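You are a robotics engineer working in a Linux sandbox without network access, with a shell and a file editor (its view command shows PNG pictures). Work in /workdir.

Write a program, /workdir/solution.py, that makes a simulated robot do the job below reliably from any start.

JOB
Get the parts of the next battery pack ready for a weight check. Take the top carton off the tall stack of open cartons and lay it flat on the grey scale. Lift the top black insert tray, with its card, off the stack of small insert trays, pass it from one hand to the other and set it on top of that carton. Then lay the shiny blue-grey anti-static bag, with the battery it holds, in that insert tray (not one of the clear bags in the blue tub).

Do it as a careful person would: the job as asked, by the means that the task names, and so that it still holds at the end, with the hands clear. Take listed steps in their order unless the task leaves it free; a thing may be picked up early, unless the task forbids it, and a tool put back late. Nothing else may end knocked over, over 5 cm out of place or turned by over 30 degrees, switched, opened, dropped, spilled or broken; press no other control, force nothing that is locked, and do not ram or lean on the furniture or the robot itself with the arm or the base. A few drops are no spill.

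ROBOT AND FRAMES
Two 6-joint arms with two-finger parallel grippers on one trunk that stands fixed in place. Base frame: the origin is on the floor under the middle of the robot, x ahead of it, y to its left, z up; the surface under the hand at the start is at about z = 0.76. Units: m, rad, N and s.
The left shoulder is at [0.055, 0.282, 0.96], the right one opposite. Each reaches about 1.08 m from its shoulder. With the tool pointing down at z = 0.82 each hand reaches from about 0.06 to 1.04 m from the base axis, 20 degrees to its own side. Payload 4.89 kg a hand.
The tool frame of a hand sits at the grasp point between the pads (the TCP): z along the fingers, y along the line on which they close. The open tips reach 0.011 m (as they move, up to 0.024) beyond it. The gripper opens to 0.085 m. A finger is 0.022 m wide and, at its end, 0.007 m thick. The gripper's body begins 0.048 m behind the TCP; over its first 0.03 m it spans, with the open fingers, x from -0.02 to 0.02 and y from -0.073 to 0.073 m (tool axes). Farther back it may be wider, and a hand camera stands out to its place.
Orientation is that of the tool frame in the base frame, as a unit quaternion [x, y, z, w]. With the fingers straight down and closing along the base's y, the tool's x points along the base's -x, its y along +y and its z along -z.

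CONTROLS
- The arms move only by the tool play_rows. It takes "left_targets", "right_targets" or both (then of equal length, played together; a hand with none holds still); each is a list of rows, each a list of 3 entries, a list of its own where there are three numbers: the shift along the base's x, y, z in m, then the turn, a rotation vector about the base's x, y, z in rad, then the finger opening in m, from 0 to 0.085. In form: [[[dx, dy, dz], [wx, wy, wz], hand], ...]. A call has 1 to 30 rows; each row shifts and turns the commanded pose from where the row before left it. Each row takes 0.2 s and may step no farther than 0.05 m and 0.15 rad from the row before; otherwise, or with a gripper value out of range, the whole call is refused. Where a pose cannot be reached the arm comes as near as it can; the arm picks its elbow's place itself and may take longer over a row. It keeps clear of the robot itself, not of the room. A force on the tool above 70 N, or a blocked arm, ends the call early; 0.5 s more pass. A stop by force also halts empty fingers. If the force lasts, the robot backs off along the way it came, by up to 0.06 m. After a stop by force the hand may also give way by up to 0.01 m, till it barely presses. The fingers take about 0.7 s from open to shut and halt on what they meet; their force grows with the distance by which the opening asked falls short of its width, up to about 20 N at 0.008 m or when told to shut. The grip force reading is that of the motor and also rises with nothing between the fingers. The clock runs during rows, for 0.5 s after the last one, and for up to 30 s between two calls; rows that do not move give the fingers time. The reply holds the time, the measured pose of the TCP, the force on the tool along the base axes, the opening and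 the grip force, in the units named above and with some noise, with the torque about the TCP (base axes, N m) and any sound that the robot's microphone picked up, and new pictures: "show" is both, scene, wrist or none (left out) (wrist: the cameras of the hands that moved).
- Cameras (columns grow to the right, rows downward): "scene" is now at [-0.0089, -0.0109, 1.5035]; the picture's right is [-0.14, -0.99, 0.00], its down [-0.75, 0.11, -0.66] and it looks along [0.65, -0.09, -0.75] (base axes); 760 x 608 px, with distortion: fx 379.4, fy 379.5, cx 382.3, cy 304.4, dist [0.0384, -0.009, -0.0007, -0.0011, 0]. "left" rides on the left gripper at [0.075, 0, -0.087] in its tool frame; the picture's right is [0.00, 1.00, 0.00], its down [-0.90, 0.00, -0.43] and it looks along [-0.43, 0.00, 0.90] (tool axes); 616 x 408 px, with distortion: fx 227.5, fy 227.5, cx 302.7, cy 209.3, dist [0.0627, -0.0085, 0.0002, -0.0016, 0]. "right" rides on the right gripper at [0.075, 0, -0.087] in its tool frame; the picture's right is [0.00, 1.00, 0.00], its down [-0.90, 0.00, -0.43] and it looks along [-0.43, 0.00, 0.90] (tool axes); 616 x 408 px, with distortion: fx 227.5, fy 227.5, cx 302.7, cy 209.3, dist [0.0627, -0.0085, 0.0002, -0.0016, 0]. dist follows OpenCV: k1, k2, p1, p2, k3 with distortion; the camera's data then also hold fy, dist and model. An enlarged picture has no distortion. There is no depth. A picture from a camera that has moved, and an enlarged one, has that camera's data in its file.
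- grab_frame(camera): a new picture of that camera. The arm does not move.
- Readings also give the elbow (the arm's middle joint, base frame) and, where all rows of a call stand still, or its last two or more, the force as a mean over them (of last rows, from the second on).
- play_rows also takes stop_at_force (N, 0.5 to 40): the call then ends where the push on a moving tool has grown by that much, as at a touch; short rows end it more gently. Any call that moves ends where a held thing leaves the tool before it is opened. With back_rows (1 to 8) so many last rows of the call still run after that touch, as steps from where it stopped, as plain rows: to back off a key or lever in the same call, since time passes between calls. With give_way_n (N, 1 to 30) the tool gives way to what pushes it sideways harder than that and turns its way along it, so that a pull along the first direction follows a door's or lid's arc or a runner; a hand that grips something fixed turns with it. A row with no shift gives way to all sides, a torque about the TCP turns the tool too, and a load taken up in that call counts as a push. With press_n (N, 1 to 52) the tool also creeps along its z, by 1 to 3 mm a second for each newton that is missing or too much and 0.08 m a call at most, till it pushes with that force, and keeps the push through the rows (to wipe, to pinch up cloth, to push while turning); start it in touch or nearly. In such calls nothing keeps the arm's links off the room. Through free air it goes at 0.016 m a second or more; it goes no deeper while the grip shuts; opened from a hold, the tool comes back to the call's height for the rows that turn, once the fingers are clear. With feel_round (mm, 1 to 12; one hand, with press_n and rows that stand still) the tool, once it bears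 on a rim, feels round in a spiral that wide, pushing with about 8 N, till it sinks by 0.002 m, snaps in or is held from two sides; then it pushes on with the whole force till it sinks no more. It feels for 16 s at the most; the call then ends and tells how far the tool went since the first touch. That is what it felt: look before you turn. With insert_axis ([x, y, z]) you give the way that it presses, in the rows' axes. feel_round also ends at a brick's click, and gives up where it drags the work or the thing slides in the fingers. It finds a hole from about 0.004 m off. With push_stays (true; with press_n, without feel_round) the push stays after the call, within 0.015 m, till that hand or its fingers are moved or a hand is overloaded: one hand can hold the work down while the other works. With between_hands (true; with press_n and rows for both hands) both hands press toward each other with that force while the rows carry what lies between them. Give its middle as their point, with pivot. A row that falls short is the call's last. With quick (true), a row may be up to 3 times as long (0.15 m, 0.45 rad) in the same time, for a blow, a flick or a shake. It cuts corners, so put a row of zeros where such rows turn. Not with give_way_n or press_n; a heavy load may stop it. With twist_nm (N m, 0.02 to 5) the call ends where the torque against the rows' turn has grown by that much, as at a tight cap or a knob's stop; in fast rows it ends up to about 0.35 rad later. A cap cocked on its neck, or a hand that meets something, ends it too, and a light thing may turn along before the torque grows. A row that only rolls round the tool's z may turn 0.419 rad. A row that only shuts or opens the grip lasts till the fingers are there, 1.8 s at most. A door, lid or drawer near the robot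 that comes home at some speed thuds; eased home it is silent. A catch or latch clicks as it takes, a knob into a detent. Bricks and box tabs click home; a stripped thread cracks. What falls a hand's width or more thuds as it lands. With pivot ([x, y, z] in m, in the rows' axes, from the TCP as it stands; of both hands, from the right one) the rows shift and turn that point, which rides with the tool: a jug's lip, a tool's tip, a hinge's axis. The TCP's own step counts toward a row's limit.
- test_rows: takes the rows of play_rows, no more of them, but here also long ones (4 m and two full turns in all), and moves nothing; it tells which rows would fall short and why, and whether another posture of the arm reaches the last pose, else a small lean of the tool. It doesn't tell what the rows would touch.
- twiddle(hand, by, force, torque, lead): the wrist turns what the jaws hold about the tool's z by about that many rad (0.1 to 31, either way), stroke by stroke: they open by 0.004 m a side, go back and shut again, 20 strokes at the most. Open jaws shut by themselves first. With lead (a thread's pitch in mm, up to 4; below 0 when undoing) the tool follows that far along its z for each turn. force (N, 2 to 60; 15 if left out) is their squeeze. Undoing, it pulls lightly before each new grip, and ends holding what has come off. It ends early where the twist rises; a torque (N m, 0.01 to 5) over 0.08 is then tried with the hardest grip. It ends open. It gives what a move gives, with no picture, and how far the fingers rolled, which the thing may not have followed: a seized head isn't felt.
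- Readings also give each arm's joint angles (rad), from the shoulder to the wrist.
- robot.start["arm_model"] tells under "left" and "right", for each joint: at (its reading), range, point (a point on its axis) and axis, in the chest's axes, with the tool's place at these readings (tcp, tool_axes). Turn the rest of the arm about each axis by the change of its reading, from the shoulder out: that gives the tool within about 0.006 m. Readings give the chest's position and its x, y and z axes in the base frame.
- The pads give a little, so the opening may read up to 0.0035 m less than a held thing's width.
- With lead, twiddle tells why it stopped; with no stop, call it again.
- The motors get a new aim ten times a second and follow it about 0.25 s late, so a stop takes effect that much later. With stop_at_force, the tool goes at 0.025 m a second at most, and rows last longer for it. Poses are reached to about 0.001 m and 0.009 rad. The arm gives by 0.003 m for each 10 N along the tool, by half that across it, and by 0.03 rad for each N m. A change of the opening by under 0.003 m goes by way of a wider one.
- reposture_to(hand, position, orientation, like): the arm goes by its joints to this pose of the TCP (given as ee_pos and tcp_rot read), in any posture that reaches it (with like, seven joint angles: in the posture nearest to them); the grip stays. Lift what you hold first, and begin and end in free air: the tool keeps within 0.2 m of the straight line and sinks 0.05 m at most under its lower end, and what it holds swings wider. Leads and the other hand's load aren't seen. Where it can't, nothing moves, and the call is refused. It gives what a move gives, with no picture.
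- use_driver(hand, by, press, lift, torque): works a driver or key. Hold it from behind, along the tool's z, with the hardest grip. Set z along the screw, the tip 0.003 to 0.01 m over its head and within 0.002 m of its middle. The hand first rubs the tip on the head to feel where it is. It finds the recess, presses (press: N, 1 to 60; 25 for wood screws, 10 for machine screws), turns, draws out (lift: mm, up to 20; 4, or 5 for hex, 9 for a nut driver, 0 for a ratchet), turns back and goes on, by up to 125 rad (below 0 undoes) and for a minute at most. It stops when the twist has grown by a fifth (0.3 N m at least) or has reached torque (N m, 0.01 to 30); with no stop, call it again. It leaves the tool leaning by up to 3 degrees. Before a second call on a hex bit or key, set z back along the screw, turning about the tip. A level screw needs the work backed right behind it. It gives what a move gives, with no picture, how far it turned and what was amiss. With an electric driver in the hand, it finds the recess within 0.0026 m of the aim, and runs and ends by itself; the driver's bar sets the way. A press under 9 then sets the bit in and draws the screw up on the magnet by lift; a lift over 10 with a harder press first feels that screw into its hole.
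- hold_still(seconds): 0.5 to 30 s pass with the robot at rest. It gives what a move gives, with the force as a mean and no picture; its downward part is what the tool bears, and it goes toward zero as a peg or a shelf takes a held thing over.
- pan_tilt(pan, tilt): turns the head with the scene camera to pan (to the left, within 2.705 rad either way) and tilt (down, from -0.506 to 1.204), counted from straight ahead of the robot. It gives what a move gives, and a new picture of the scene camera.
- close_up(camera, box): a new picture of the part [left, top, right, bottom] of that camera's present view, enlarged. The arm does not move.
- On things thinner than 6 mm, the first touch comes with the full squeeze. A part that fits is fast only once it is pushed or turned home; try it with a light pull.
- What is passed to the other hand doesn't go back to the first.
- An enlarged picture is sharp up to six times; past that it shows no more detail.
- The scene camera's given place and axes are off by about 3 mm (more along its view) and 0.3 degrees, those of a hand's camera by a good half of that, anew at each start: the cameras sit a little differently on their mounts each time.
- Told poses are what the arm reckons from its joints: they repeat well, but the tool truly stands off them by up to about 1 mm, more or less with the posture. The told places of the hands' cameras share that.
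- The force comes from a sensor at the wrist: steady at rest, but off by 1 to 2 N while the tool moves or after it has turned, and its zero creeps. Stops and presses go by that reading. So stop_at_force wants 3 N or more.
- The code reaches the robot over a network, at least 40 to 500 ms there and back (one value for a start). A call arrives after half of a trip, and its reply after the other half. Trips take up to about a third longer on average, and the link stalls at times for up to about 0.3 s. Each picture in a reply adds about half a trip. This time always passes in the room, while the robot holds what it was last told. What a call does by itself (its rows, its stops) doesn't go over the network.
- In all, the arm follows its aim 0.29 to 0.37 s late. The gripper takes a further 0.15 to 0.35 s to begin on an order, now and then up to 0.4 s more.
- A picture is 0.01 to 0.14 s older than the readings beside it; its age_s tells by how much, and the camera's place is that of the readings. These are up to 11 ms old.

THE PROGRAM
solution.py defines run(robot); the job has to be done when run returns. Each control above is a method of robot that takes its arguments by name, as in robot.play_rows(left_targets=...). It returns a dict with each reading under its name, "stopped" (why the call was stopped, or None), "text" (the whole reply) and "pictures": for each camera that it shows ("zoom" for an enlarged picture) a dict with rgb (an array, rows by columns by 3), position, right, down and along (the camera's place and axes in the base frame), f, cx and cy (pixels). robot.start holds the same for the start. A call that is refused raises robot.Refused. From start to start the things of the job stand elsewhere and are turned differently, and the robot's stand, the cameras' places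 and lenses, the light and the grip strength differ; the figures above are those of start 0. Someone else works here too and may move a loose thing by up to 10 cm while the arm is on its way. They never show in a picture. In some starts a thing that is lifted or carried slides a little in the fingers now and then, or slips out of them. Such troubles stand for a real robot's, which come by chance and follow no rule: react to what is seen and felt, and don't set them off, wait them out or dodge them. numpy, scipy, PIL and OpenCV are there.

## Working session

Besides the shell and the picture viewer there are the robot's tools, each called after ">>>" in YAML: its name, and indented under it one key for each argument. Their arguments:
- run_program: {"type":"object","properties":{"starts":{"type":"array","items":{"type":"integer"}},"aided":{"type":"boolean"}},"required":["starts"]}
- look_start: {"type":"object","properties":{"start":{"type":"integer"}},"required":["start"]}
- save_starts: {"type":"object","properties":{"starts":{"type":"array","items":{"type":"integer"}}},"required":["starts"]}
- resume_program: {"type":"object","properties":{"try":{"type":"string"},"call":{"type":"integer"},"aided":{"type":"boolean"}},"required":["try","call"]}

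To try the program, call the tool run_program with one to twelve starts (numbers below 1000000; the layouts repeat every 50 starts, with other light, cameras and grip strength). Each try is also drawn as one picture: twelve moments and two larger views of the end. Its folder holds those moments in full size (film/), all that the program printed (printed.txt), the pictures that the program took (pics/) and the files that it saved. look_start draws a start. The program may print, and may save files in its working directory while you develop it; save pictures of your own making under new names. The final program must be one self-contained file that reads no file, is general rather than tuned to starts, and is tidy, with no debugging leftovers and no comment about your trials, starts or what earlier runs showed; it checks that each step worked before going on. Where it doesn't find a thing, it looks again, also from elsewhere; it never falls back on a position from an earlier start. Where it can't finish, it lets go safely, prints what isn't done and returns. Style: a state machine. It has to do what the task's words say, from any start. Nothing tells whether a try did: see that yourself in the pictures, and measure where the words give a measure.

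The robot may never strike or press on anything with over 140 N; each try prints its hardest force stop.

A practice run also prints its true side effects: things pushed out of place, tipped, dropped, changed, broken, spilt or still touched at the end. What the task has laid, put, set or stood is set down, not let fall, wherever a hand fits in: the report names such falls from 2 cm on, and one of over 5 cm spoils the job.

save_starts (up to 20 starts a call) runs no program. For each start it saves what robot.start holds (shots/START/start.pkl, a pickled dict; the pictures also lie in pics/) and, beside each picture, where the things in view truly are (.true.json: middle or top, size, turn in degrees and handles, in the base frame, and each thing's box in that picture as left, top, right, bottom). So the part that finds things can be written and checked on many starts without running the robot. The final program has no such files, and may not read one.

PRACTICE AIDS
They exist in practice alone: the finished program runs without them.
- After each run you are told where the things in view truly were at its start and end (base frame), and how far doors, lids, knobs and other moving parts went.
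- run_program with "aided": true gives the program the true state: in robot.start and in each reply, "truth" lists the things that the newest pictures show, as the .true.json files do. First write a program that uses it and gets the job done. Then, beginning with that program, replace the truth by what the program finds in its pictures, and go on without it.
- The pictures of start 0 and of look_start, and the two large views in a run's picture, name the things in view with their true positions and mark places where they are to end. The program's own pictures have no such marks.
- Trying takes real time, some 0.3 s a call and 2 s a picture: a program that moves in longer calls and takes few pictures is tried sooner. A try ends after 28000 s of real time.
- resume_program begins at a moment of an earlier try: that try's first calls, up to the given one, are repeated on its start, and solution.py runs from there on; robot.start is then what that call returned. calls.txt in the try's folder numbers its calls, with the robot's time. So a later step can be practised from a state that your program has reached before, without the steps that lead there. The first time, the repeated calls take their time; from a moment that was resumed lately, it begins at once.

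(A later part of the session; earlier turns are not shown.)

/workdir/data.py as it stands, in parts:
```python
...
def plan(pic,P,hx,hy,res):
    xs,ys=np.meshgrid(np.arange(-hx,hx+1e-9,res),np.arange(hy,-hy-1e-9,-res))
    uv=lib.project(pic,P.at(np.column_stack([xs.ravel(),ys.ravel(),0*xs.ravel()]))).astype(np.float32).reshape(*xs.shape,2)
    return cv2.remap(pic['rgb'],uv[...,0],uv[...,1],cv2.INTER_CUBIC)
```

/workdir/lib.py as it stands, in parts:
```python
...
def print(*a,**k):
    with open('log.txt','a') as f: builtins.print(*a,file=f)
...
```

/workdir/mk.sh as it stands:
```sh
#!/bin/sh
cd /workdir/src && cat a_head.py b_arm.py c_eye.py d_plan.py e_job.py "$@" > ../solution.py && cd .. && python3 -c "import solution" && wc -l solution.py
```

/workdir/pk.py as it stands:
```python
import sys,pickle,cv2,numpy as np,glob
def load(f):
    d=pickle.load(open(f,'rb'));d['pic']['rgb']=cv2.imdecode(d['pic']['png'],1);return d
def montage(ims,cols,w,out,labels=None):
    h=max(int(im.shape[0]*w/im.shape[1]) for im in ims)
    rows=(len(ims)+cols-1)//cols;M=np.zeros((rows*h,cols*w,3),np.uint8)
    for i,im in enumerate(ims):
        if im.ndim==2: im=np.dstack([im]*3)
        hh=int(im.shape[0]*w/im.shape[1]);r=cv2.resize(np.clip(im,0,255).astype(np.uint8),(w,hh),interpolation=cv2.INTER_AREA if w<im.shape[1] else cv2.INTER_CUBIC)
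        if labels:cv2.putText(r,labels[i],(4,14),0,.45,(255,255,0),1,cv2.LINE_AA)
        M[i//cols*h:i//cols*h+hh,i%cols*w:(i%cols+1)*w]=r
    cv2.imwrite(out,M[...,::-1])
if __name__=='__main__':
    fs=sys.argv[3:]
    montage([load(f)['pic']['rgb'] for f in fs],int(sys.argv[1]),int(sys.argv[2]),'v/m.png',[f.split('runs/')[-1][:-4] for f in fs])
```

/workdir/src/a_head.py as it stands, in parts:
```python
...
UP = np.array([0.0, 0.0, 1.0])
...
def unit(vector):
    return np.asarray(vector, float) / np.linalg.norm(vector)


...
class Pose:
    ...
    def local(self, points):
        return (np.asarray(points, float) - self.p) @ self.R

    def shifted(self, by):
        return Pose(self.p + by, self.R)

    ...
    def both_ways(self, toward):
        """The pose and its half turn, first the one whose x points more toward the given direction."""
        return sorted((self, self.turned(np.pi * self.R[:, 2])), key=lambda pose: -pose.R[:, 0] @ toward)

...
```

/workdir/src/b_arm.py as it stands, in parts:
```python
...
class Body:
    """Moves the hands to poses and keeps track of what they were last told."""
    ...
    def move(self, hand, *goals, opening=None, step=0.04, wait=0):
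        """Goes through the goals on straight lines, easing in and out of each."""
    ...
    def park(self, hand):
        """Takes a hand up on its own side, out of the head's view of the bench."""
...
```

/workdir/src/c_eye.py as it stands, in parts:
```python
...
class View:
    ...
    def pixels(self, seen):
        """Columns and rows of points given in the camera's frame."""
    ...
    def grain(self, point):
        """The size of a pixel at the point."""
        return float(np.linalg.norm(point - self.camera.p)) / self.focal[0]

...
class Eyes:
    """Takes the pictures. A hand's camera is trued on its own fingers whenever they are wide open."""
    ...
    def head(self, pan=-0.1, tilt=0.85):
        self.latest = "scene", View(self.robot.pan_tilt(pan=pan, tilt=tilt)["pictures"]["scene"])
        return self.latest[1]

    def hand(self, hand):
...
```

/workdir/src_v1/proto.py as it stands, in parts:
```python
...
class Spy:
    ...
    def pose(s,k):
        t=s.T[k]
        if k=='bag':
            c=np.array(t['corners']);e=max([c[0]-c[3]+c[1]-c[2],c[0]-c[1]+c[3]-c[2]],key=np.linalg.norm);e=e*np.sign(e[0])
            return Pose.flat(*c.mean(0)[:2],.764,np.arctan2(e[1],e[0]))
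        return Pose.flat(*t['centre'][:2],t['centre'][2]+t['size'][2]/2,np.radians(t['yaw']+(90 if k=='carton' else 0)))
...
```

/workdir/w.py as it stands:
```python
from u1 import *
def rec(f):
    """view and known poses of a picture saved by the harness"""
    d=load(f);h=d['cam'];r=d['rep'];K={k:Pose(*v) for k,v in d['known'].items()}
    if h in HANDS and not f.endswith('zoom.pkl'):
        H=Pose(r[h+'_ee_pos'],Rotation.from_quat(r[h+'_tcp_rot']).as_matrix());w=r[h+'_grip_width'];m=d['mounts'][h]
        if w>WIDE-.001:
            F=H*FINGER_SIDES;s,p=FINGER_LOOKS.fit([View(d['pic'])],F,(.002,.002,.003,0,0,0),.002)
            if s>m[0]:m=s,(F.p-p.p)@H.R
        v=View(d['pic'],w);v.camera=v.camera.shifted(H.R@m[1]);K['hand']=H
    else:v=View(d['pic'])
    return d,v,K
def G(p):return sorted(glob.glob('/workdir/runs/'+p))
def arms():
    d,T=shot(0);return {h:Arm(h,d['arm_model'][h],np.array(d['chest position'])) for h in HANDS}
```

View /workdir/v/m.png

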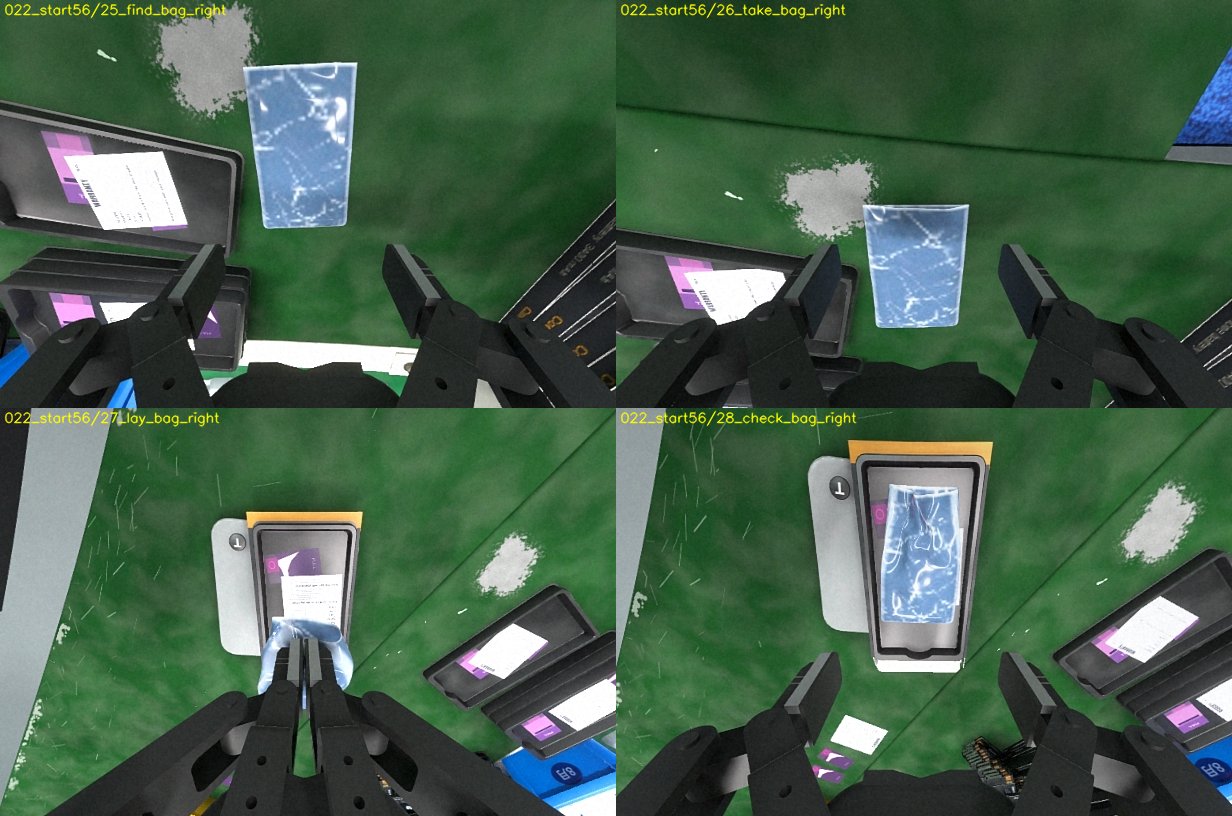

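```bash
cd /workdir && grep -rl "bagged battery" --include=*.json --include=*.txt . | head; python3 - <<'E'
from w import *
import collections
C=collections.Counter()
for f in G('0*/*.pkl'):
    try:d=pickle.load(open(f,'rb'))
    except Exception as e:continue
    for t in (d.get('truth') or []) if isinstance(d,dict) else []:
        if 'bag' in t['name']:
            C[t['name']]+=1
            if t['name']=='bagged battery' and C[t['name']]<12:print(f[14:],t)
print(C)
E
python3 - <<'E'
import cv2,numpy as np
a=[cv2.imread('/workdir/runs/022_start56/film/'+n) for n in('09_156s.png','11_210s.png')];print(a[0].shape)
h,w=a[0].shape[:2]
cv2.imwrite('/workdir/v/m.png',np.vstack([cv2.resize(x[int(.33*h):int(.68*h),int(.3*w):int(.85*w)],None,fx=1200/(.55*w),fy=1200/(.55*w),interpolation=cv2.INTER_CUBIC) for x in a]))
E
```

```text
Counter({'front filled anti-static bag': 788, 'clear bag': 45})
(400, 640, 3)
```

View /workdir/v/m.png

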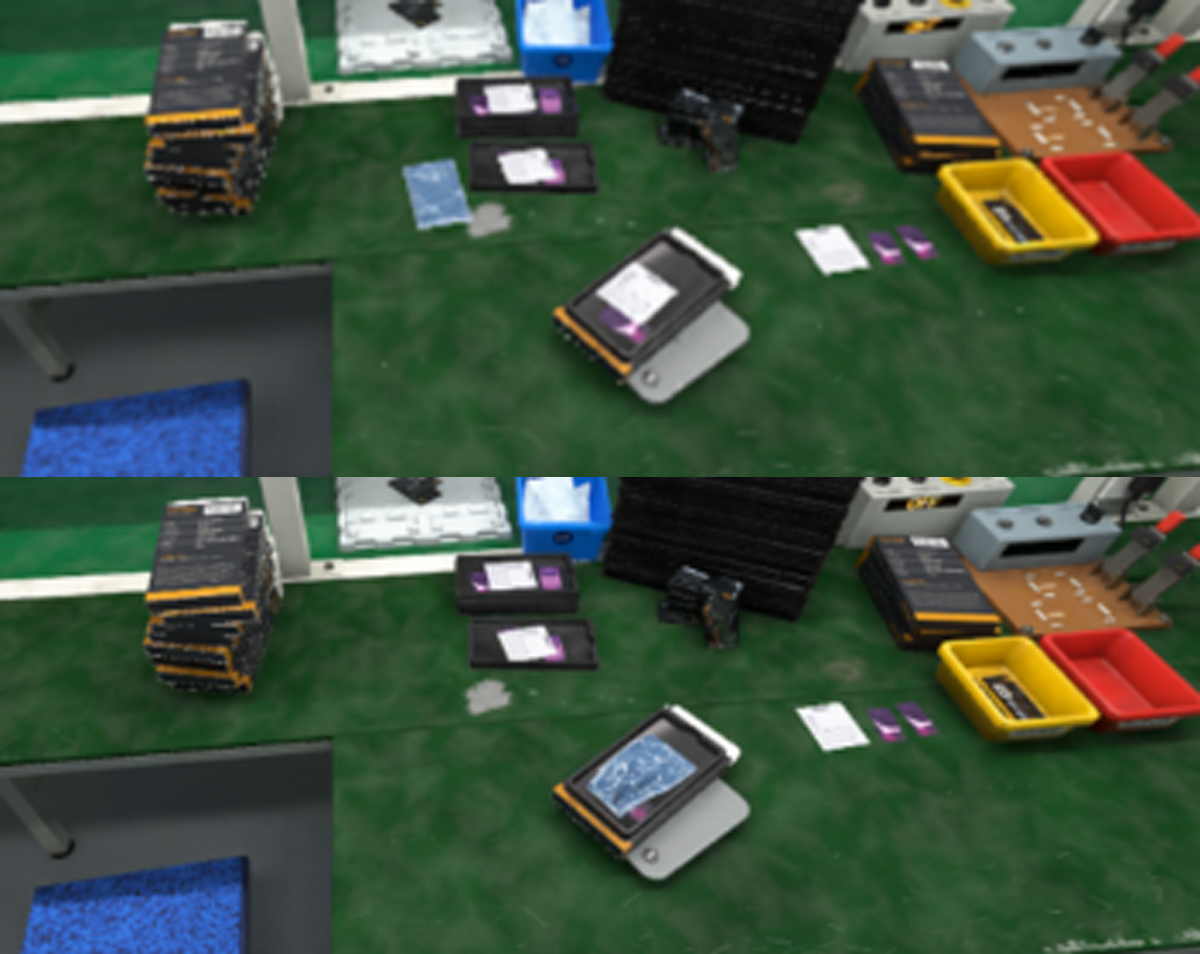

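```bash
cd /workdir && cat > u7.py <<'E'
from w import *
from pk import montage
import sys
fs=[f for p in sys.argv[1:] for f in G(p)];ims=[]
for f in fs:
    d,v,K=rec(f);t=K['tray'];t=t.both_ways(K['hand'].R[:,0])[0]
    ims.append(plan(d['pic'],t.shifted(-.007*UP),.1,.058,.0005))
montage(ims,3,400,'v/m.png',[f.split('runs/')[1][:12] for f in fs])
E
python3 u7.py '022*/*check_bag*.pkl' '021_start6/*check_bag*.pkl' '021_start7/*check_bag*.pkl'; for d in runs/02[12]_*; do echo $d $(sed -n '/== take_bag/,/== lay_bag/p' $d/log.txt | grep -A3 STOP | sed 's/STOP.*//; s/.*F /F/' | tr '\n' ' '); done
```

```text
runs/021_start0 F[0.0, -0.1, 0.2] w 0.05 F[3.3, -1.1, 4.2] w 0.0028 F[3.3, -1.1, 4.4] w 0.0028 F[0.3, -0.2, -0.5] w 0.0016
runs/021_start1 F[-0.1, 0.1, 0.4] w 0.0504 F[1.0, -1.2, 5.6] w 0.0028 F[0.7, -1.1, 5.8] w 0.0028 F[-0.1, -0.2, -0.9] w 0.0015
runs/021_start10
runs/021_start2 F[-0.7, -0.4, 1.2] w 0.0502 F[1.5, 1.3, 5.8] w 0.0042 F[1.5, 1.3, 5.9] w 0.0042 F[0.2, 0.0, -0.9] w 0.0015
runs/021_start3 F[0.2, -0.1, 0.4] w 0.0504 F[1.0, -2.6, 5.6] w 0.0044 F[1.1, -2.7, 5.8] w 0.0044 F[-0.4, -0.4, -0.2] w 0.0016
runs/021_start4 F[-0.1, -0.8, 0.9] w 0.0499 F[1.3, -2.3, 6.4] w 0.0024 F[1.1, -2.2, 6.7] w 0.0024 F[-0.6, -0.2, -0.5] w 0.0017
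runs/021_start5 F[-0.2, -0.3, 1.1] w 0.05 F[2.6, -2.3, 6.0] w 0.0024 F[2.5, -2.4, 5.9] w 0.0024 F[0.0, 0.6, 0.1] w 0.0016
runs/021_start6 F[-0.1, 0.3, 0.4] w 0.0504 F[1.8, 0.4, 5.5] w 0.0021 F[1.9, 0.4, 5.6] w 0.0021 F[0.1, 0.5, -0.5] w 0.0018
runs/021_start7 F[0.0, 0.1, 1.1] w 0.05 F[0.9, -2.3, 5.5] w 0.0036 F[0.9, -2.1, 5.3] w 0.0036 F[0.4, 0.3, -0.5] w 0.0015
runs/021_start8 F[0.3, -0.2, 1.1] w 0.05 F[1.3, -1.7, 5.6] w 0.0016 F[1.4, -1.9, 5.7] w 0.0016 F[-0.3, 0.1, -0.6] w 0.0016
runs/022_start10 F[-0.2, -0.4, 0.8] w 0.0505 F[1.3, -0.7, 5.8] w 0.0011 F[1.2, -0.8, 6.0] w 0.0011 F[-0.4, -0.6, -0.5] w 0.0011
runs/022_start11 F[-0.3, 0.1, 1.1] w 0.0503 F[1.1, 0.2, 5.3] w 0.0012 F[1.0, 0.2, 5.1] w 0.0012 F[-0.5, 0.2, -0.7] w 0.0012
runs/022_start16 F[-0.6, -0.2, 1.1] w 0.0504 F[0.9, -0.3, 5.5] w 0.0039 F[0.9, -0.4, 5.5] w 0.0039 F[0.7, 0.0, -0.8] w 0.0016
runs/022_start20
runs/022_start21 F[0.4, -0.5, 0.5] w 0.0505 F[1.3, -0.8, 7.0] w 0.0032 F[1.3, -0.8, 6.9] w 0.0032 F[0.3, -0.5, -0.8] w 0.0016
runs/022_start22 F[-0.2, 0.2, 0.7] w 0.0503 F[1.1, -1.0, 5.2] w 0.0048 F[1.1, -1.2, 5.0] w 0.0048 F[0.4, 0.6, -1.0] w 0.0015
runs/022_start26 F[0.5, 0.4, 0.6] w 0.0504 F[1.6, 1.0, 5.6] w 0.0041 F[1.7, 0.8, 5.5] w 0.0041 F[0.9, 0.8, -1.0] w 0.0017
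runs/022_start29 F[0.1, 0.6, 1.0] w 0.05 F[0.8, -1.6, 6.0] w 0.0013 F[0.8, -1.3, 6.2] w 0.0013 F[-0.4, 0.4, -1.1] w 0.0013
runs/022_start56 F[-0.1, 0.0, 0.6] w 0.0504 F[3.1, -2.0, 6.6] w 0.0064 F[3.1, -1.7, 6.8] w 0.0064 F[0.3, 0.4, -1.7] w 0.0016
runs/022_start58 F[-0.1, -0.1, 0.0] w 0.0504 F[1.1, -0.1, 5.3] w 0.0037 F[1.0, -0.2, 5.1] w 0.0037 F[-0.1, -0.3, -0.8] w 0.0021
```

View /workdir/v/m.png

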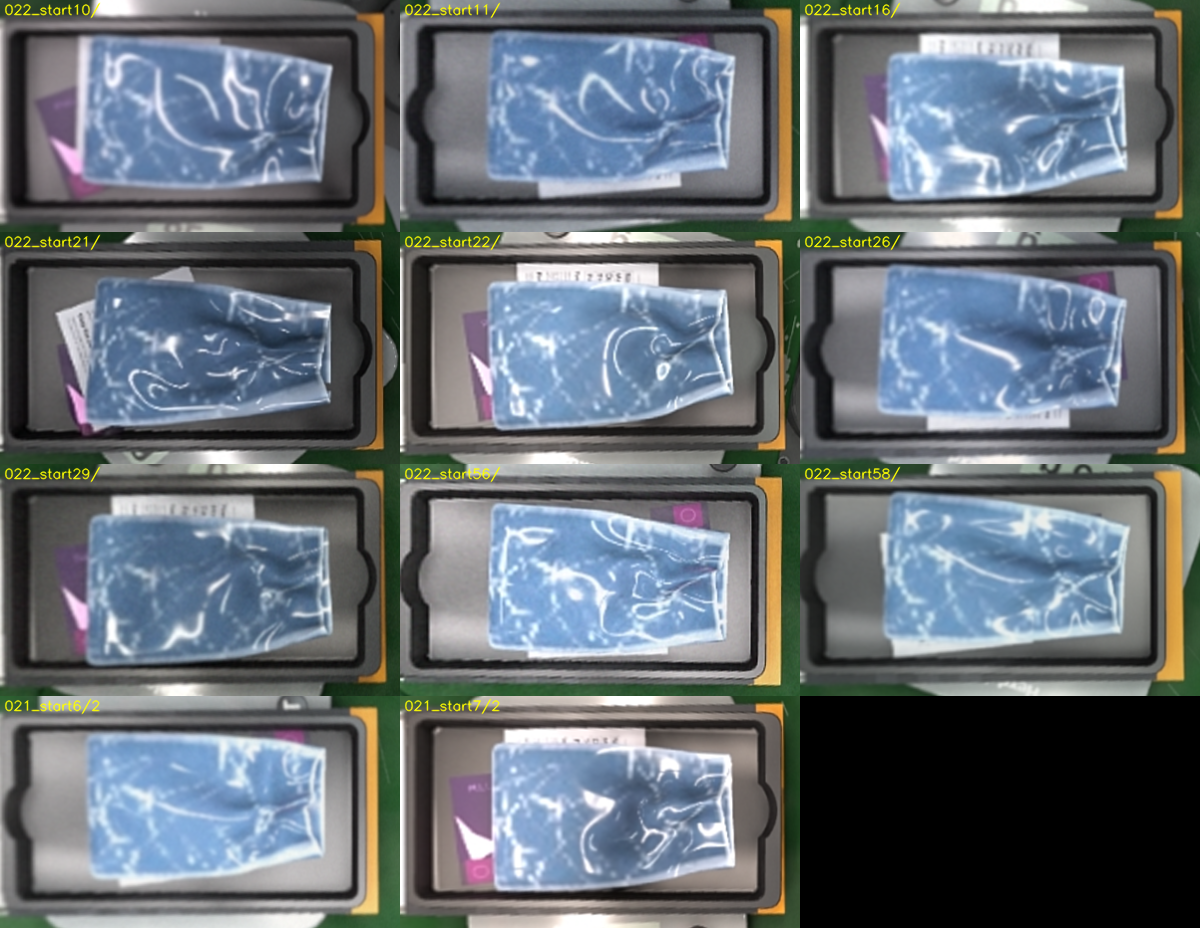

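```bash
cd /workdir && tail -28 runs/022_start56/calls.txt | cut -c1-120; cat > src/x4.py <<'E'

def run(robot):
    b=Body(robot);e=Eyes(b);b.opening['right']=0.0
    p=b.pose['right']
    def snap(n,pt,h=.09):
        v=e.head();u=np.array(v.pixels(v.camera.local(pt)));a=np.array([h*1.25,h])/v.grain(pt)
        cv2.imwrite(n+'.png',robot.close_up(camera='scene',box=np.r_[u-a,u+a].astype(int).tolist())['pictures']['zoom']['rgb'][...,::-1])
    snap('a',p.p-.03*UP)
    d=unit(np.array([.484,-.3,p.p[2]])-p.p)
    b.move('right',p.shifted(.0075*d+.04*UP),p.shifted(.025*d+.07*UP),p.shifted(.025*d+.12*UP),step=.012)
    snap('b',b.pose['right'].p-.09*UP,.11)
    b.move('right',p.shifted([.03,.15,.14]),step=.02)
    snap('c',b.pose['right'].p-.07*UP)
    snap('d',np.array([.484,-.3,.8]))
E
./mk.sh x4.py
```

```text
127 156.2 s play_rows
128 157.3 s pan_tilt
129 162.5 s play_rows
130 163.6 s hold_still
131 163.6 s grab_frame
132 165.4 s play_rows
133 166.5 s hold_still
134 166.6 s grab_frame
135 167.9 s play_rows
136 169.7 s play_rows
137 172.3 s play_rows
138 173.3 s hold_still
139 179.5 s play_rows
140 180.8 s play_rows
141 182.5 s play_rows
142 186.5 s play_rows
143 186.5 s test_rows
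144 188.0 s play_rows
145 192.2 s play_rows
146 193.2 s hold_still
147 193.3 s grab_frame
148 198.0 s play_rows
149 199.9 s play_rows
150 202.1 s play_rows
151 204.6 s play_rows
152 205.7 s hold_still
153 205.7 s grab_frame
154 209.5 s play_rows
1371 solution.py
```

>>> resume_program:
  try: "022_start56"
  call: 148
  aided: true

```text
start 56: the program ran to its end; ended at 211 s after 10 calls; force stops 0; side effects: bag is still touched; picture: runs/023_start56/film.png
truly, at the start (base frame, m): battery carton middle [0.76, 0.202, 0.954], turned -90.0 degrees; check scale middle [0.46, -0.309, 0.769], turned -151.0 degrees; insert tray middle [0.877, -0.207, 0.807], turned -94.0 degrees; front filled anti-static bag middle [0.716, -0.069, 0.764]; insert top [0.877, -0.205, 0.803], turned -94.0 degrees; battery carton middle [0.79, 0.225, 0.934], turned -88.0 degrees; battery carton middle [0.785, 0.209, 0.913], turned -90.0 degrees; battery carton middle [0.788, 0.22, 0.893], turned -97.0 degrees; battery carton middle [0.792, 0.224, 0.872], turned -101.0 degrees; battery carton middle [0.787, 0.23, 0.852], turned -105.0 degrees; dust flap middle [0.869, 0.256, 0.955], turned to 89.3 degrees (shut 0.0, open 150.0); tuck tongue middle [0.884, 0.202, 0.95], turned to 75.4 degrees (shut -20.0, open 90.0); adhesive strip middle [0.741, -0.242, 0.762], its own corners [[0.713, -0.226, 0.762], [0.712, -0.256, 0.762], [0.768, -0.258, 0.762], [0.769, -0.228, 0.762]], 100% lying open; battery carton middle [0.814, 0.237, 0.831], turned -106.0 degrees; check scale tare button middle [0.384, -0.28, 0.779], slid to -0.0 (shut 0.0, open 0.002); insert tray middle [0.753, -0.215, 0.767], turned -98.0 degrees
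truly, at the end (base frame, m): battery carton middle [0.482, -0.297, 0.788], turned -146.0 degrees; check scale middle [0.46, -0.309, 0.769], turned -151.0 degrees; insert tray middle [0.484, -0.3, 0.805], turned -56.0 degrees; front filled anti-static bag middle [0.504, -0.124, 0.925]; insert top [0.483, -0.299, 0.801], turned -56.0 degrees; adhesive strip middle [0.443, -0.264, 0.801], its own corners [[0.412, -0.268, 0.801], [0.429, -0.292, 0.801], [0.475, -0.26, 0.801], [0.457, -0.235, 0.801]], 100% lying open; warranty card middle [0.483, -0.292, 0.801], its own corners [[0.487, -0.244, 0.801], [0.435, -0.282, 0.801], [0.478, -0.34, 0.801], [0.53, -0.302, 0.801]], 100% lying open; check scale tare button middle [0.384, -0.28, 0.779], slid to -0.0 (shut 0.0, open 0.002); dust flap middle [0.587, -0.357, 0.789], turned to 89.3 degrees (shut 0.0, open 150.0); carton lid middle [0.543, -0.387, 0.78], turned to 82.3 degrees (shut 0.0, open 175.0); tuck tongue middle [0.551, -0.399, 0.784], turned to 75.4 degrees (shut -20.0, open 90.0); adhesive strip middle [0.762, -0.188, 0.762], its own corners [[0.732, -0.178, 0.762], [0.737, -0.208, 0.762], [0.792, -0.198, 0.762], [0.787, -0.169, 0.762]], 100% lying open; insert tray middle [0.753, -0.215, 0.767], turned -98.0 degrees; warranty card middle [0.756, -0.208, 0.763], its own corners [[0.783, -0.168, 0.763], [0.72, -0.176, 0.763], [0.73, -0.248, 0.763], [0.793, -0.239, 0.763]], 100% lying open; adhesive strip middle [0.741, -0.242, 0.762], its own corners [[0.713, -0.226, 0.762], [0.712, -0.256, 0.762], [0.768, -0.258, 0.762], [0.769, -0.228, 0.762]], 100% lying open; dust flap middle [0.499, -0.415, 0.789], turned to 77.3 degrees (shut 0.0, open 150.0)
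truly, parts that move: dust flap turns from 0 (shut) to 150 (open) degrees: 89.3 at the start, 89.3 to 89.3 on the way, 89.3 at the end; tuck tongue turns from -20 (shut) to 90 (open) degrees: 75.4 at the start, 75.4 to 75.4 on the way, 75.4 at the end; check scale tare button slides from 0 (shut) to 2 (open) mm: -0 at the start, -0 to -0 on the way, -0 at the end; dust flap turns from 0 (shut) to 150 (open) degrees: 89.3 at the start, 89.3 to 89.3 on the way, 89.3 at the end; dust flap turns from 0 (shut) to 150 (open) degrees: 90.6 at the start, 90.6 to 90.6 on the way, 90.6 at the end; dust flap turns from 0 (shut) to 150 (open) degrees: 89.3 at the start, 89.3 to 89.3 on the way, 89.3 at the end; dust flap turns from 0 (shut) to 150 (open) degrees: 89.3 at the start, 89.3 to 89.3 on the way, 89.3 at the end; dust flap turns from 0 (shut) to 150 (open) degrees: 79 at the start, 79 to 79 on the way, 79 at the end
```

```bash
cd /workdir && python3 - <<'E'
from pk import *
montage([cv2.imread('runs/023_start56/%s.png'%n)[...,::-1] for n in 'abcd'],2,560,'v/m.png')
E
```

```text
(no output)
```

View /workdir/v/m.png

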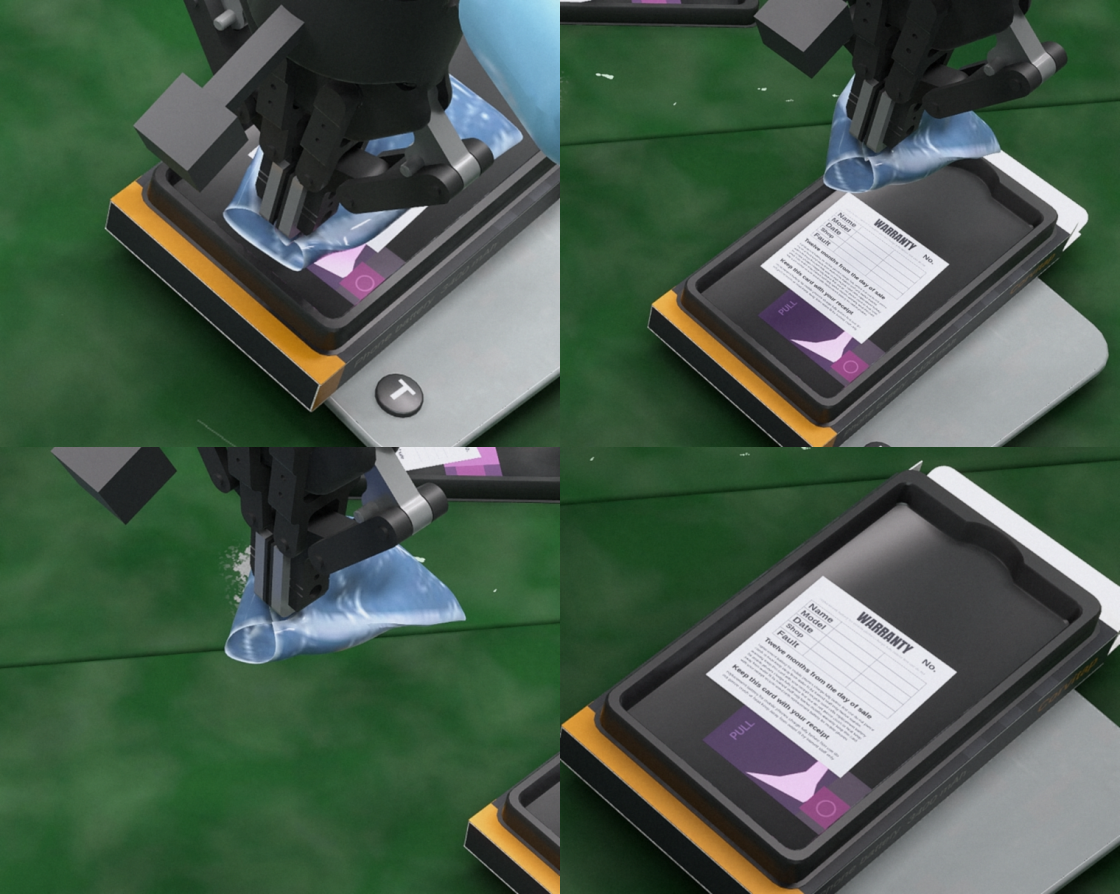

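```bash
cd /workdir && cat > src/x4.py <<'E'

def run(robot):
    b=Body(robot);e=Eyes(b)
    def snap(n,pt,h=.09,cam='scene'):
        v=e.head() if cam=='scene' else e.hand(cam);u=np.array(v.pixels(v.camera.local(pt)));a=np.array([h*1.25,h])/v.grain(pt)
        r=robot.close_up(camera=cam,box=np.maximum(np.r_[u-a,u+a],0).astype(int).tolist())
        cv2.imwrite(n+'.png',r['pictures']['zoom']['rgb'][...,::-1])
        print([t for t in r['truth'] if 'bag' in t['name']])
    c=np.array([.477,-.288,.806])
    snap('a',c,.07,'right')
    snap('b',c+[-.02,.03,0],.03,'right')
    b.park('right')
    snap('c',c,.06)
    snap('d',c+[-.025,.035,0],.04)
E
./mk.sh x4.py
```

```text
1371 solution.py
```

>>> resume_program:
  try: "022_start56"
  call: 153
  aided: true

```text
start 56: the program ran to its end; ended at 215 s after 11 calls; force stops 0; side effects: none; picture: runs/024_start56/film.png
truly, at the start (base frame, m): battery carton middle [0.76, 0.202, 0.954], turned -90.0 degrees; check scale middle [0.46, -0.309, 0.769], turned -151.0 degrees; insert tray middle [0.877, -0.207, 0.807], turned -94.0 degrees; front filled anti-static bag middle [0.716, -0.069, 0.764]; insert top [0.877, -0.205, 0.803], turned -94.0 degrees; battery carton middle [0.79, 0.225, 0.934], turned -88.0 degrees; battery carton middle [0.785, 0.209, 0.913], turned -90.0 degrees; battery carton middle [0.788, 0.22, 0.893], turned -97.0 degrees; battery carton middle [0.792, 0.224, 0.872], turned -101.0 degrees; battery carton middle [0.787, 0.23, 0.852], turned -105.0 degrees; dust flap middle [0.869, 0.256, 0.955], turned to 89.3 degrees (shut 0.0, open 150.0); tuck tongue middle [0.884, 0.202, 0.95], turned to 75.4 degrees (shut -20.0, open 90.0); adhesive strip middle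 [0.741, -0.242, 0.762], its own corners [[0.713, -0.226, 0.762], [0.712, -0.256, 0.762], [0.768, -0.258, 0.762], [0.769, -0.228, 0.762]], 100% lying open; battery carton middle [0.814, 0.237, 0.831], turned -106.0 degrees; check scale tare button middle [0.384, -0.28, 0.779], slid to -0.0 (shut 0.0, open 0.002); insert tray middle [0.753, -0.215, 0.767], turned -98.0 degrees
truly, at the end (base frame, m): battery carton middle [0.482, -0.297, 0.788], turned -146.0 degrees; check scale middle [0.46, -0.309, 0.769], turned -151.0 degrees; insert tray middle [0.484, -0.3, 0.805], turned -56.0 degrees; front filled anti-static bag middle [0.476, -0.289, 0.808]; insert top [0.483, -0.299, 0.801], turned -56.0 degrees
truly, parts that move: dust flap turns from 0 (shut) to 150 (open) degrees: 89.3 at the start, 77.3 to 89.3 on the way, 77.3 at the end; tuck tongue turns from -20 (shut) to 90 (open) degrees: 75.4 at the start, 75.4 to 75.4 on the way, 75.4 at the end; check scale tare button slides from 0 (shut) to 2 (open) mm: -0 at the start, -0 to -0 on the way, -0 at the end
[{'name': 'front filled anti-static bag', 'centre': [0.476, -0.289, 0.808], 'corners': [[0.543, -0.318, 0.804], [0.461, -0.227, 0.81], [0.419, -0.257, 0.805], [0.481, -0.361, 0.802]], 'top_z': 0.825}]
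[{'name': 'front filled anti-static bag', 'centre': [0.476, -0.289, 0.808], 'corners': [[0.543, -0.318, 0.804], [0.461, -0.227, 0.81], [0.419, -0.257, 0.805], [0.481, -0.361, 0.802]], 'top_z': 0.825}]
[{'name': 'front filled anti-static bag', 'centre': [0.476, -0.289, 0.808], 'corners': [[0.543, -0.318, 0.804], [0.461, -0.227, 0.81], [0.419, -0.257, 0.805], [0.481, -0.361, 0.802]], 'top_z': 0.825}]
[{'name': 'front filled anti-static bag', 'centre': [0.476, -0.289, 0.808], 'corners': [[0.543, -0.318, 0.804], [0.461, -0.227, 0.81], [0.419, -0.257, 0.805], [0.481, -0.361, 0.802]], 'top_z': 0.825}]
```

```bash
cd /workdir && python3 - <<'E'
from pk import *
montage([cv2.imread('runs/024_start56/%s.png'%n)[...,::-1] for n in 'abcd'],2,560,'v/m.png')
E
```

```text
(no output)
```

View /workdir/v/m.png

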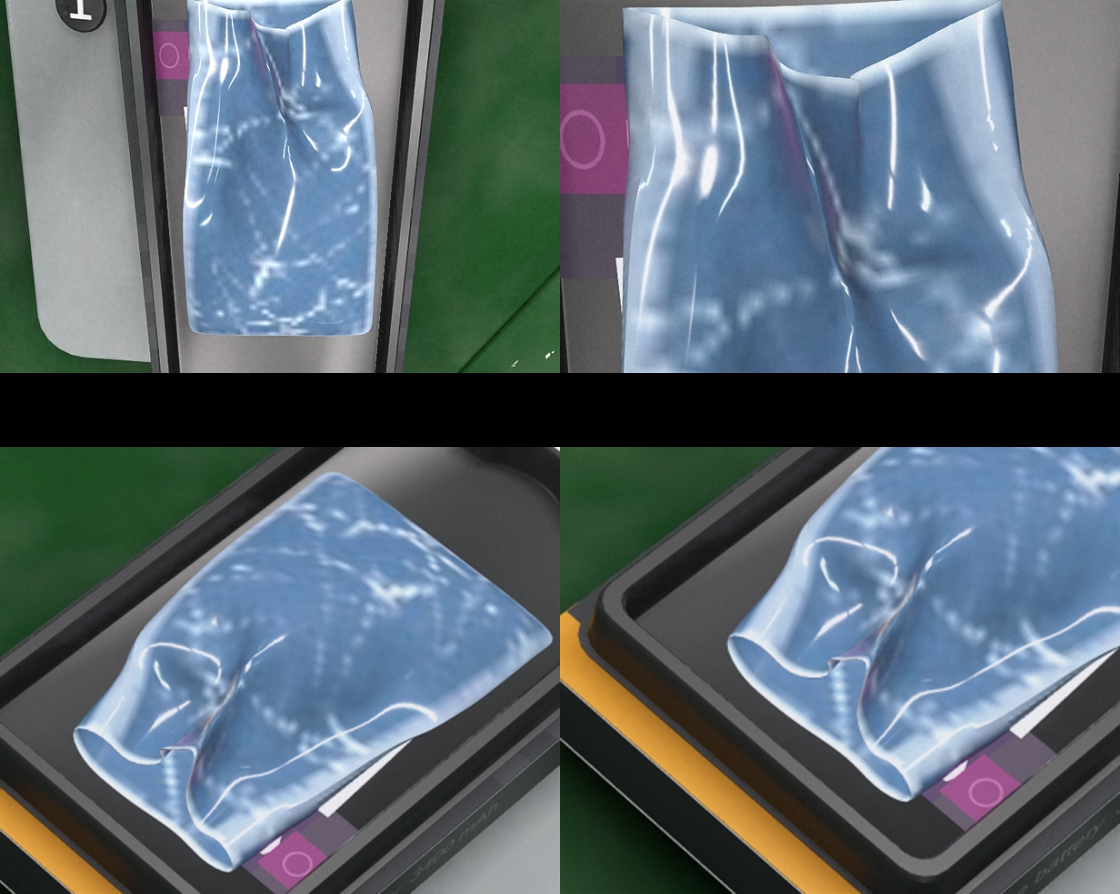

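```bash
cd /workdir && ls runs/022_start56/pics | tail -5; python3 - <<'E'
import cv2,numpy as np
a=[cv2.imread('/workdir/runs/022_start56/film/'+n).astype(np.float32) for n in('09_156s.png','11_210s.png')]
d=np.abs(cv2.GaussianBlur(a[0]-a[1],(0,0),.8)).max(2)
cv2.imwrite('/workdir/v/m.png',np.hstack([a[1],np.dstack([np.clip(d*8,0,255)]*3)]).astype(np.uint8))
from w import *
for r in G('02[12]_*'):
    o=[]
    for t in('take_bag','lay_bag','check_bag'):
        for f in glob.glob(r+'/*_%s_*.pkl'%t):
            d=pickle.load(open(f,'rb'));h=d['cam'];o+=[d['rep'][h+'_wrist_force'][2],d['rep'][h+'_ft_torque'][:2]]
    print(r[-11:],*o)
E
```

```text
155_right.png
170_right.json
170_right.png
177_right.json
177_right.png
/021_start0 6.2 [-0.36, 0.46] 4.2 [-0.4, 0.59] 5.2 [-0.43, 0.68]
/021_start1 4.6 [-0.34, -0.4] -0.8 [-0.01, 0.01] 0.3 [0.0, -0.01]
021_start10
/021_start2 -3.8 [0.45, 0.1] -5.4 [0.6, 0.09] -4.1 [0.62, 0.17]
/021_start3 2.3 [-0.13, 0.74] -0.5 [-0.01, 0.03] 0.3 [0.05, 0.02]
/021_start4 -4.1 [0.29, 0.27] -4.4 [0.17, 0.21] -3.7 [0.17, 0.2]
/021_start5 -2.1 [-0.36, -0.17] -1.5 [-0.14, -0.07] -0.6 [-0.25, -0.09]
/021_start6 -1.9 [0.1, 0.04] -2.7 [0.12, 0.11] -1.1 [0.17, -0.01]
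/021_start7 -1.4 [0.41, -0.35] -0.7 [-0.08, 0.05] 0.3 [-0.04, 0.07]
/021_start8 1.7 [-0.24, -0.39] 0.9 [-0.08, -0.15] 1.2 [-0.1, -0.22]
022_start10 0.4 [-0.91, 0.16] -1.1 [0.28, 0.03] -0.3 [0.36, -0.11]
022_start11 -1.7 [0.05, 0.35] -1.8 [0.03, 0.21] -1.1 [0.01, 0.21]
022_start16 -0.9 [0.27, -0.2] -0.3 [-0.06, 0.09] 0.8 [0.01, 0.08]
022_start20
022_start21 -4.5 [0.35, -0.18] 0.1 [-0.06, 0.09] 0.6 [-0.12, 0.08]
022_start22 -1.5 [-0.3, -0.07] -1.4 [0.0, 0.14] -0.1 [-0.03, -0.05]
022_start26 -1.0 [-0.37, -0.12] -1.2 [-0.2, 0.08] 0.2 [-0.32, 0.09]
022_start29 2.3 [-0.39, 0.03] -1.3 [-0.01, 0.0] -0.6 [0.03, -0.05]
022_start56 -0.9 [0.1, 0.05] -0.8 [-0.01, 0.08] -0.4 [0.01, 0.04]
022_start58 -5.3 [0.28, 0.17] -3.4 [0.09, 0.16] -2.9 [0.06, 0.07]
```

View /workdir/v/m.png

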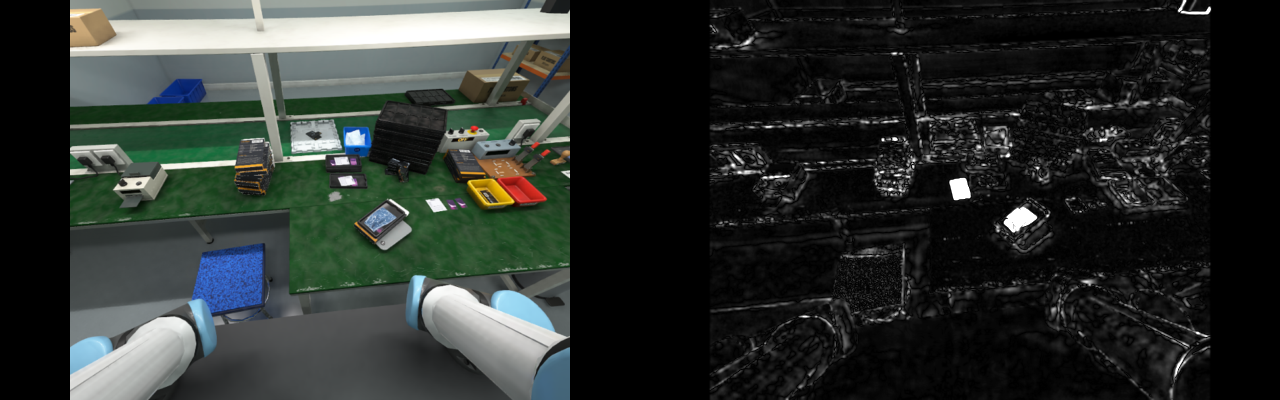

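```bash
cd /workdir && cut -c1-150 runs/022_start20/log.txt | grep -v '   pic' | sed -n '/== take_carton/,/== find_tray/p' | awk '/test left/{n++;if(n>2)next}1'; python3 pk.py 3 420 runs/022_start20/*lay_carton_left.pkl runs/022_start20/*lay_carton_zoom.pkl runs/022_start20/*check_carton*.pkl runs/022_start20/*pass_tray_zoom.pkl runs/022_start20/02*.pkl; for s in 10 21; do echo; cut -c1-150 runs/022_start$s/log.txt | grep -v '   pic' | sed -n '/== find_tray/,/== pass_tray/p' | grep -v 'fit '; done
```

```text
== take_carton call 6
7 17.4 l* [0.6449, 0.3424, 1.1197] F [0.1, -3.2, -0.8] w 0.0853 
9 20.9 l [0.6445, 0.3424, 1.0694] F [-1.0, -3.8, 0.0] w 0.0853 
      fit FINGER 0.66 [ 0.3 -0.5  1.5]
      find CARTON 0.61 (0.8103 0.3019 0.9642 y-0.2 t0.0)
12 25.3 l [0.6569, 0.3746, 1.0243] F [-2.7, -3.3, -1.9] w 0.0853 
      fit FINGER 0.66 [ 0.6 -0.2  1.2]
      fit CARTON 0.46 (0.8104 0.3016 0.9642 y-0.1 t0.0)
      fit CARTON 0.53 (0.8100 0.3018 0.9644 y-0.2 t0.0)
      fit CARTON 0.53 (0.8100 0.3018 0.9644 y-0.2 t0.0)
16 30.3 l [0.6585, 0.3773, 0.9555] F [-2.4, -2.4, -1.8] w 0.0452 
17 32.6 l [0.7087, 0.3574, 0.9555] F [-2.7, -2.5, -1.9] w 0.0452 
18 34.5 l [0.7085, 0.3575, 0.9555] F [-2.7, -3.0, -1.9] w 0.0205 
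19 36.0 l [0.7085, 0.3575, 0.9555] F [-2.7, -2.2, -2.2] w 0.0205 
20 38.0 l [0.7085, 0.3579, 0.9753] F [-2.3, -2.7, -2.3] w 0.0205 
21 40.7 l [0.6381, 0.1877, 0.975] F [-1.9, -2.4, -1.7] w 0.0205 
== lay_carton call 21
23 46.5 l [0.606, -0.2554, 0.9017] F [-2.8, -0.6, -1.5] w 0.0205 
      find SCALE
SETBACK Setback the hand's camera doesn't show the scale where the head saw it
== recover call 25
27 54.7 l [0.6374, 0.1873, 0.9758] F [-2.3, -3.5, -2.5] w 0.0205 
== find_scale call 27
      find SCALE 0.64 (0.6484 -0.3526 0.7780 y88.8 t0.0) 0.41 (0.6630 -0.7533 0.7780 y-178.9 t0.0)
      fit SCALE 0.63 (0.6466 -0.3537 0.7780 y89.1 t0.0)
      fit SCALE 0.29 (0.6515 -0.3484 0.7780 y179.6 t0.0)
      fit SCALE 0.58 (0.6465 -0.3537 0.7780 y-90.9 t0.0)
      fit SCALE 0.29 (0.6514 -0.3484 0.7780 y-0.5 t0.0)
== lay_carton call 29
31 64.6 l [0.606, -0.2555, 0.9024] F [-2.7, -1.3, -1.7] w 0.0205 
      find SCALE
      fit CARTON 0.58 (0.6607 -0.3677 0.8808 y-38.7 t15.1)
37 70.4 l [0.6062, -0.2556, 0.9014] F [-3.4, -1.3, -1.9] w 0.0205 
38 72.9 l [0.6063, -0.2561, 0.8436] F [-3.6, -0.3, 2.0] w 0.0213 
39 76.8 l [0.6065, -0.2619, 0.8403] F [-2.6, -0.6, -1.9] w 0.0848 
40 80.5 l [0.6024, -0.2361, 0.811] F [-2.7, -1.6, -1.1] w 0.0848 
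41 82.4 l [0.6018, -0.2365, 0.9109] F [-1.8, -1.0, -1.6] w 0.0848 
== check_carton call 41
      fit FINGER 0.57 [-0.  -0.7  0.4]
      find CARTON 0.44 (0.5087 -0.2358 0.7984 y137.3 t0.0)
      fit CARTON 0.45 (0.5074 -0.2353 0.7948 y137.8 t3.3)
44 86.0 l [0.6015, -0.2361, 0.9699] F [-2.2, -0.6, -1.7] w 0.0848 
45 92.0 l* [0.6389, -0.3176, 0.95] F [-0.3, -1.9, 1.3] w 0.0848 
47 95.6 l [0.6384, -0.3182, 0.8812] F [0.5, -1.6, 1.4] w 0.0848 
      fit FINGER 0.64 [-0.9 -0.2  1. ]
      find CARTON 0.54 (0.6487 -0.3585 0.7984 y-40.8 t0.0)
      fit CARTON 0.74 (0.6464 -0.3571 0.8024 y-40.8 t2.5)
== find_tray call 49

== find_tray call 39
40 63.5 l [0.4816, 0.1502, 1.0999] F [-7.3, -1.4, -5.4] w 0.0853 
41 67.5 l* [0.5, 0.4198, 1.4702] F [-3.9, -2.9, -4.1] w 0.0853 
43 69.9 l [0.5002, 0.4207, 1.4698] F [-3.4, -3.0, -3.3] w 0.0853 
      find CARD 0.85 (0.6007 -0.5192 0.7769 y4.9 t0.0) 0.82 (0.9126 -0.1454 0.8268 y85.1 t0.0) 0.81 (0.7888 -0.1518 0.7856 y98.2 t0.0)
45 76.4 r [0.9, -0.1255, 0.9482] F [0.7, 5.2, 1.9] w 0.0853 
      find TRAYS 0.70 (0.8039 -0.1639 0.7763 y-97.7 t1.7) 0.45 (0.9247 -0.1516 0.8186 y-94.6 t5.2)
== take_tray call 47
48 81.0 r [0.8752, -0.2029, 0.8757] F [0.8, 5.3, 1.2] w 0.0208 
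49 82.6 r [0.875, -0.2051, 0.8556] F [0.9, 4.8, 0.8] w 0.0208 
50 85.8 r [0.8746, -0.2059, 0.8407] F [-0.2, 0.5, 0.4] w 0.0208 
51 87.6 r [0.8746, -0.2059, 0.8407] F [0.4, 0.6, 0.3] w 0.0 
SETBACK Setback the right hand got no proper hold of the tray
== recover call 51
53 90.6 r [0.8746, -0.2059, 0.8407] F [-0.3, 0.7, 0.5] w 0.0159 
54 92.6 r [0.8754, -0.2026, 0.8857] F [-0.2, 0.3, 0.0] w 0.0159 
== find_tray call 54
55 95.3 r [0.9122, -0.1314, 0.9406] F [0.3, 0.6, 0.5] w 0.0853 
      find TRAYS 0.70 (0.8039 -0.1623 0.7737 y-97.5 t0.2) 0.52 (0.9270 -0.1539 0.8140 y-94.3 t0.6)
== take_tray call 57
58 103.9 r [0.887, -0.0898, 0.8655] F [-2.2, -9.8, -0.7] w 0.0208 
59 105.7 r [0.8868, -0.0897, 0.8454] F [-1.9, -10.2, -0.6] w 0.0208 
60 108.9 r [0.8866, -0.0896, 0.8305] F [-0.4, 0.3, -0.1] w 0.0208 
61 110.9 r [0.8866, -0.0896, 0.8305] F [-0.4, 0.3, 0.0] w 0.0049 
62 112.3 r [0.8866, -0.0896, 0.8305] F [-0.1, 0.7, 0.0] w 0.0049 
63 114.2 r [0.8868, -0.0886, 0.8521] F [-0.2, 0.2, -0.6] w 0.0049 
== pass_tray call 65

== find_tray call 35
36 75.7 l [0.4803, 0.1485, 1.1003] F [0.4, -1.6, -4.2] w 0.0853 
37 80.2 l* [0.4998, 0.4198, 1.4703] F [-0.4, -1.4, -1.4] w 0.0853 
39 83.0 l [0.5, 0.4208, 1.4698] F [0.1, -1.4, -1.2] w 0.0853 
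      find CARD 0.84 (0.5407 -0.5616 0.7792 y5.1 t0.0) 0.81 (0.8628 -0.1961 0.8147 y87.3 t0.0) 0.79 (0.7249 -0.1986 0.7879 y96.6 t0.0)
41 90.0 r [0.8495, -0.175, 0.9342] F [-0.6, -2.4, -3.2] w 0.0853 
      find TRAYS 0.74 (0.7547 -0.2121 0.7738 y-97.4 t0.3) 0.47 (0.8750 -0.2136 0.8269 y86.4 t3.7)
== take_tray call 43
44 95.2 r [0.829, -0.2712, 0.8789] F [-0.3, -2.6, -3.3] w 0.0213 
45 97.3 r [0.8274, -0.2714, 0.8588] F [-0.6, -2.3, -3.4] w 0.0213 
46 100.8 r [0.8267, -0.2716, 0.8452] F [0.6, 0.7, 0.0] w 0.0213 
47 103.0 r [0.8266, -0.2716, 0.8453] F [0.5, 0.6, -0.1] w 0.0 
SETBACK Setback the right hand got no proper hold of the tray
== recover call 47
49 106.5 r [0.8266, -0.2716, 0.8453] F [0.4, 0.5, -0.5] w 0.0159 
50 108.8 r [0.8295, -0.2721, 0.8892] F [-0.6, 0.5, 0.2] w 0.0159 
== find_tray call 50
51 111.6 r [0.8616, -0.1926, 0.948] F [-0.1, 1.1, 0.1] w 0.0853 
      find TRAYS 0.71 (0.7548 -0.2124 0.7739 y-97.6 t0.5) 0.57 (0.8775 -0.2044 0.8147 y-94.2 t0.1)
== take_tray call 53
54 116.7 r [0.9187, -0.268, 0.8658] F [0.2, 0.6, 0.7] w 0.0216 
55 118.8 r [0.919, -0.2674, 0.857] F [-2.4, 1.7, 18.6] w 0.0224 
56 121.2 r [0.9183, -0.2672, 0.8459] F [-0.2, 1.5, 4.6] w 0.0235 STOP stopped in row 7 (right hand): the force on the tool changed by as much as was a
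SETBACK Setback a finger has met something beside the rim
== recover call 57
59 126.6 r [0.919, -0.2682, 0.849] F [0.1, -0.7, 4.6] w 0.0416 
60 128.3 r [0.919, -0.2682, 0.8491] F [0.4, -0.8, 5.2] w 0.0416 
61 130.5 r [0.9181, -0.2684, 0.8886] F [0.2, 0.6, -0.8] w 0.0392 
== find_tray call 61
62 133.5 r [0.8646, -0.1838, 0.9316] F [0.0, 0.5, 0.5] w 0.0853 
      find TRAYS 0.72 (0.7549 -0.2124 0.7738 y-97.5 t0.3) 0.58 (0.8775 -0.2044 0.8140 y-94.2 t0.2)
== take_tray call 64
65 142.7 r [0.8375, -0.1426, 0.8609] F [1.7, 4.4, 6.9] w 0.0213 
66 144.8 r [0.8371, -0.1428, 0.8396] F [1.5, 4.0, 7.3] w 0.0213 
67 148.2 r [0.8376, -0.1428, 0.8262] F [-0.4, 0.4, 2.8] w 0.0213 
68 150.4 r [0.8372, -0.1426, 0.8266] F [0.4, 0.2, 3.5] w 0.0049 
69 152.1 r [0.8372, -0.1426, 0.8266] F [-0.1, 0.4, 3.9] w 0.0049 
70 154.1 r [0.8376, -0.1439, 0.847] F [-0.3, 0.3, -0.7] w 0.0049 
== pass_tray call 72
```

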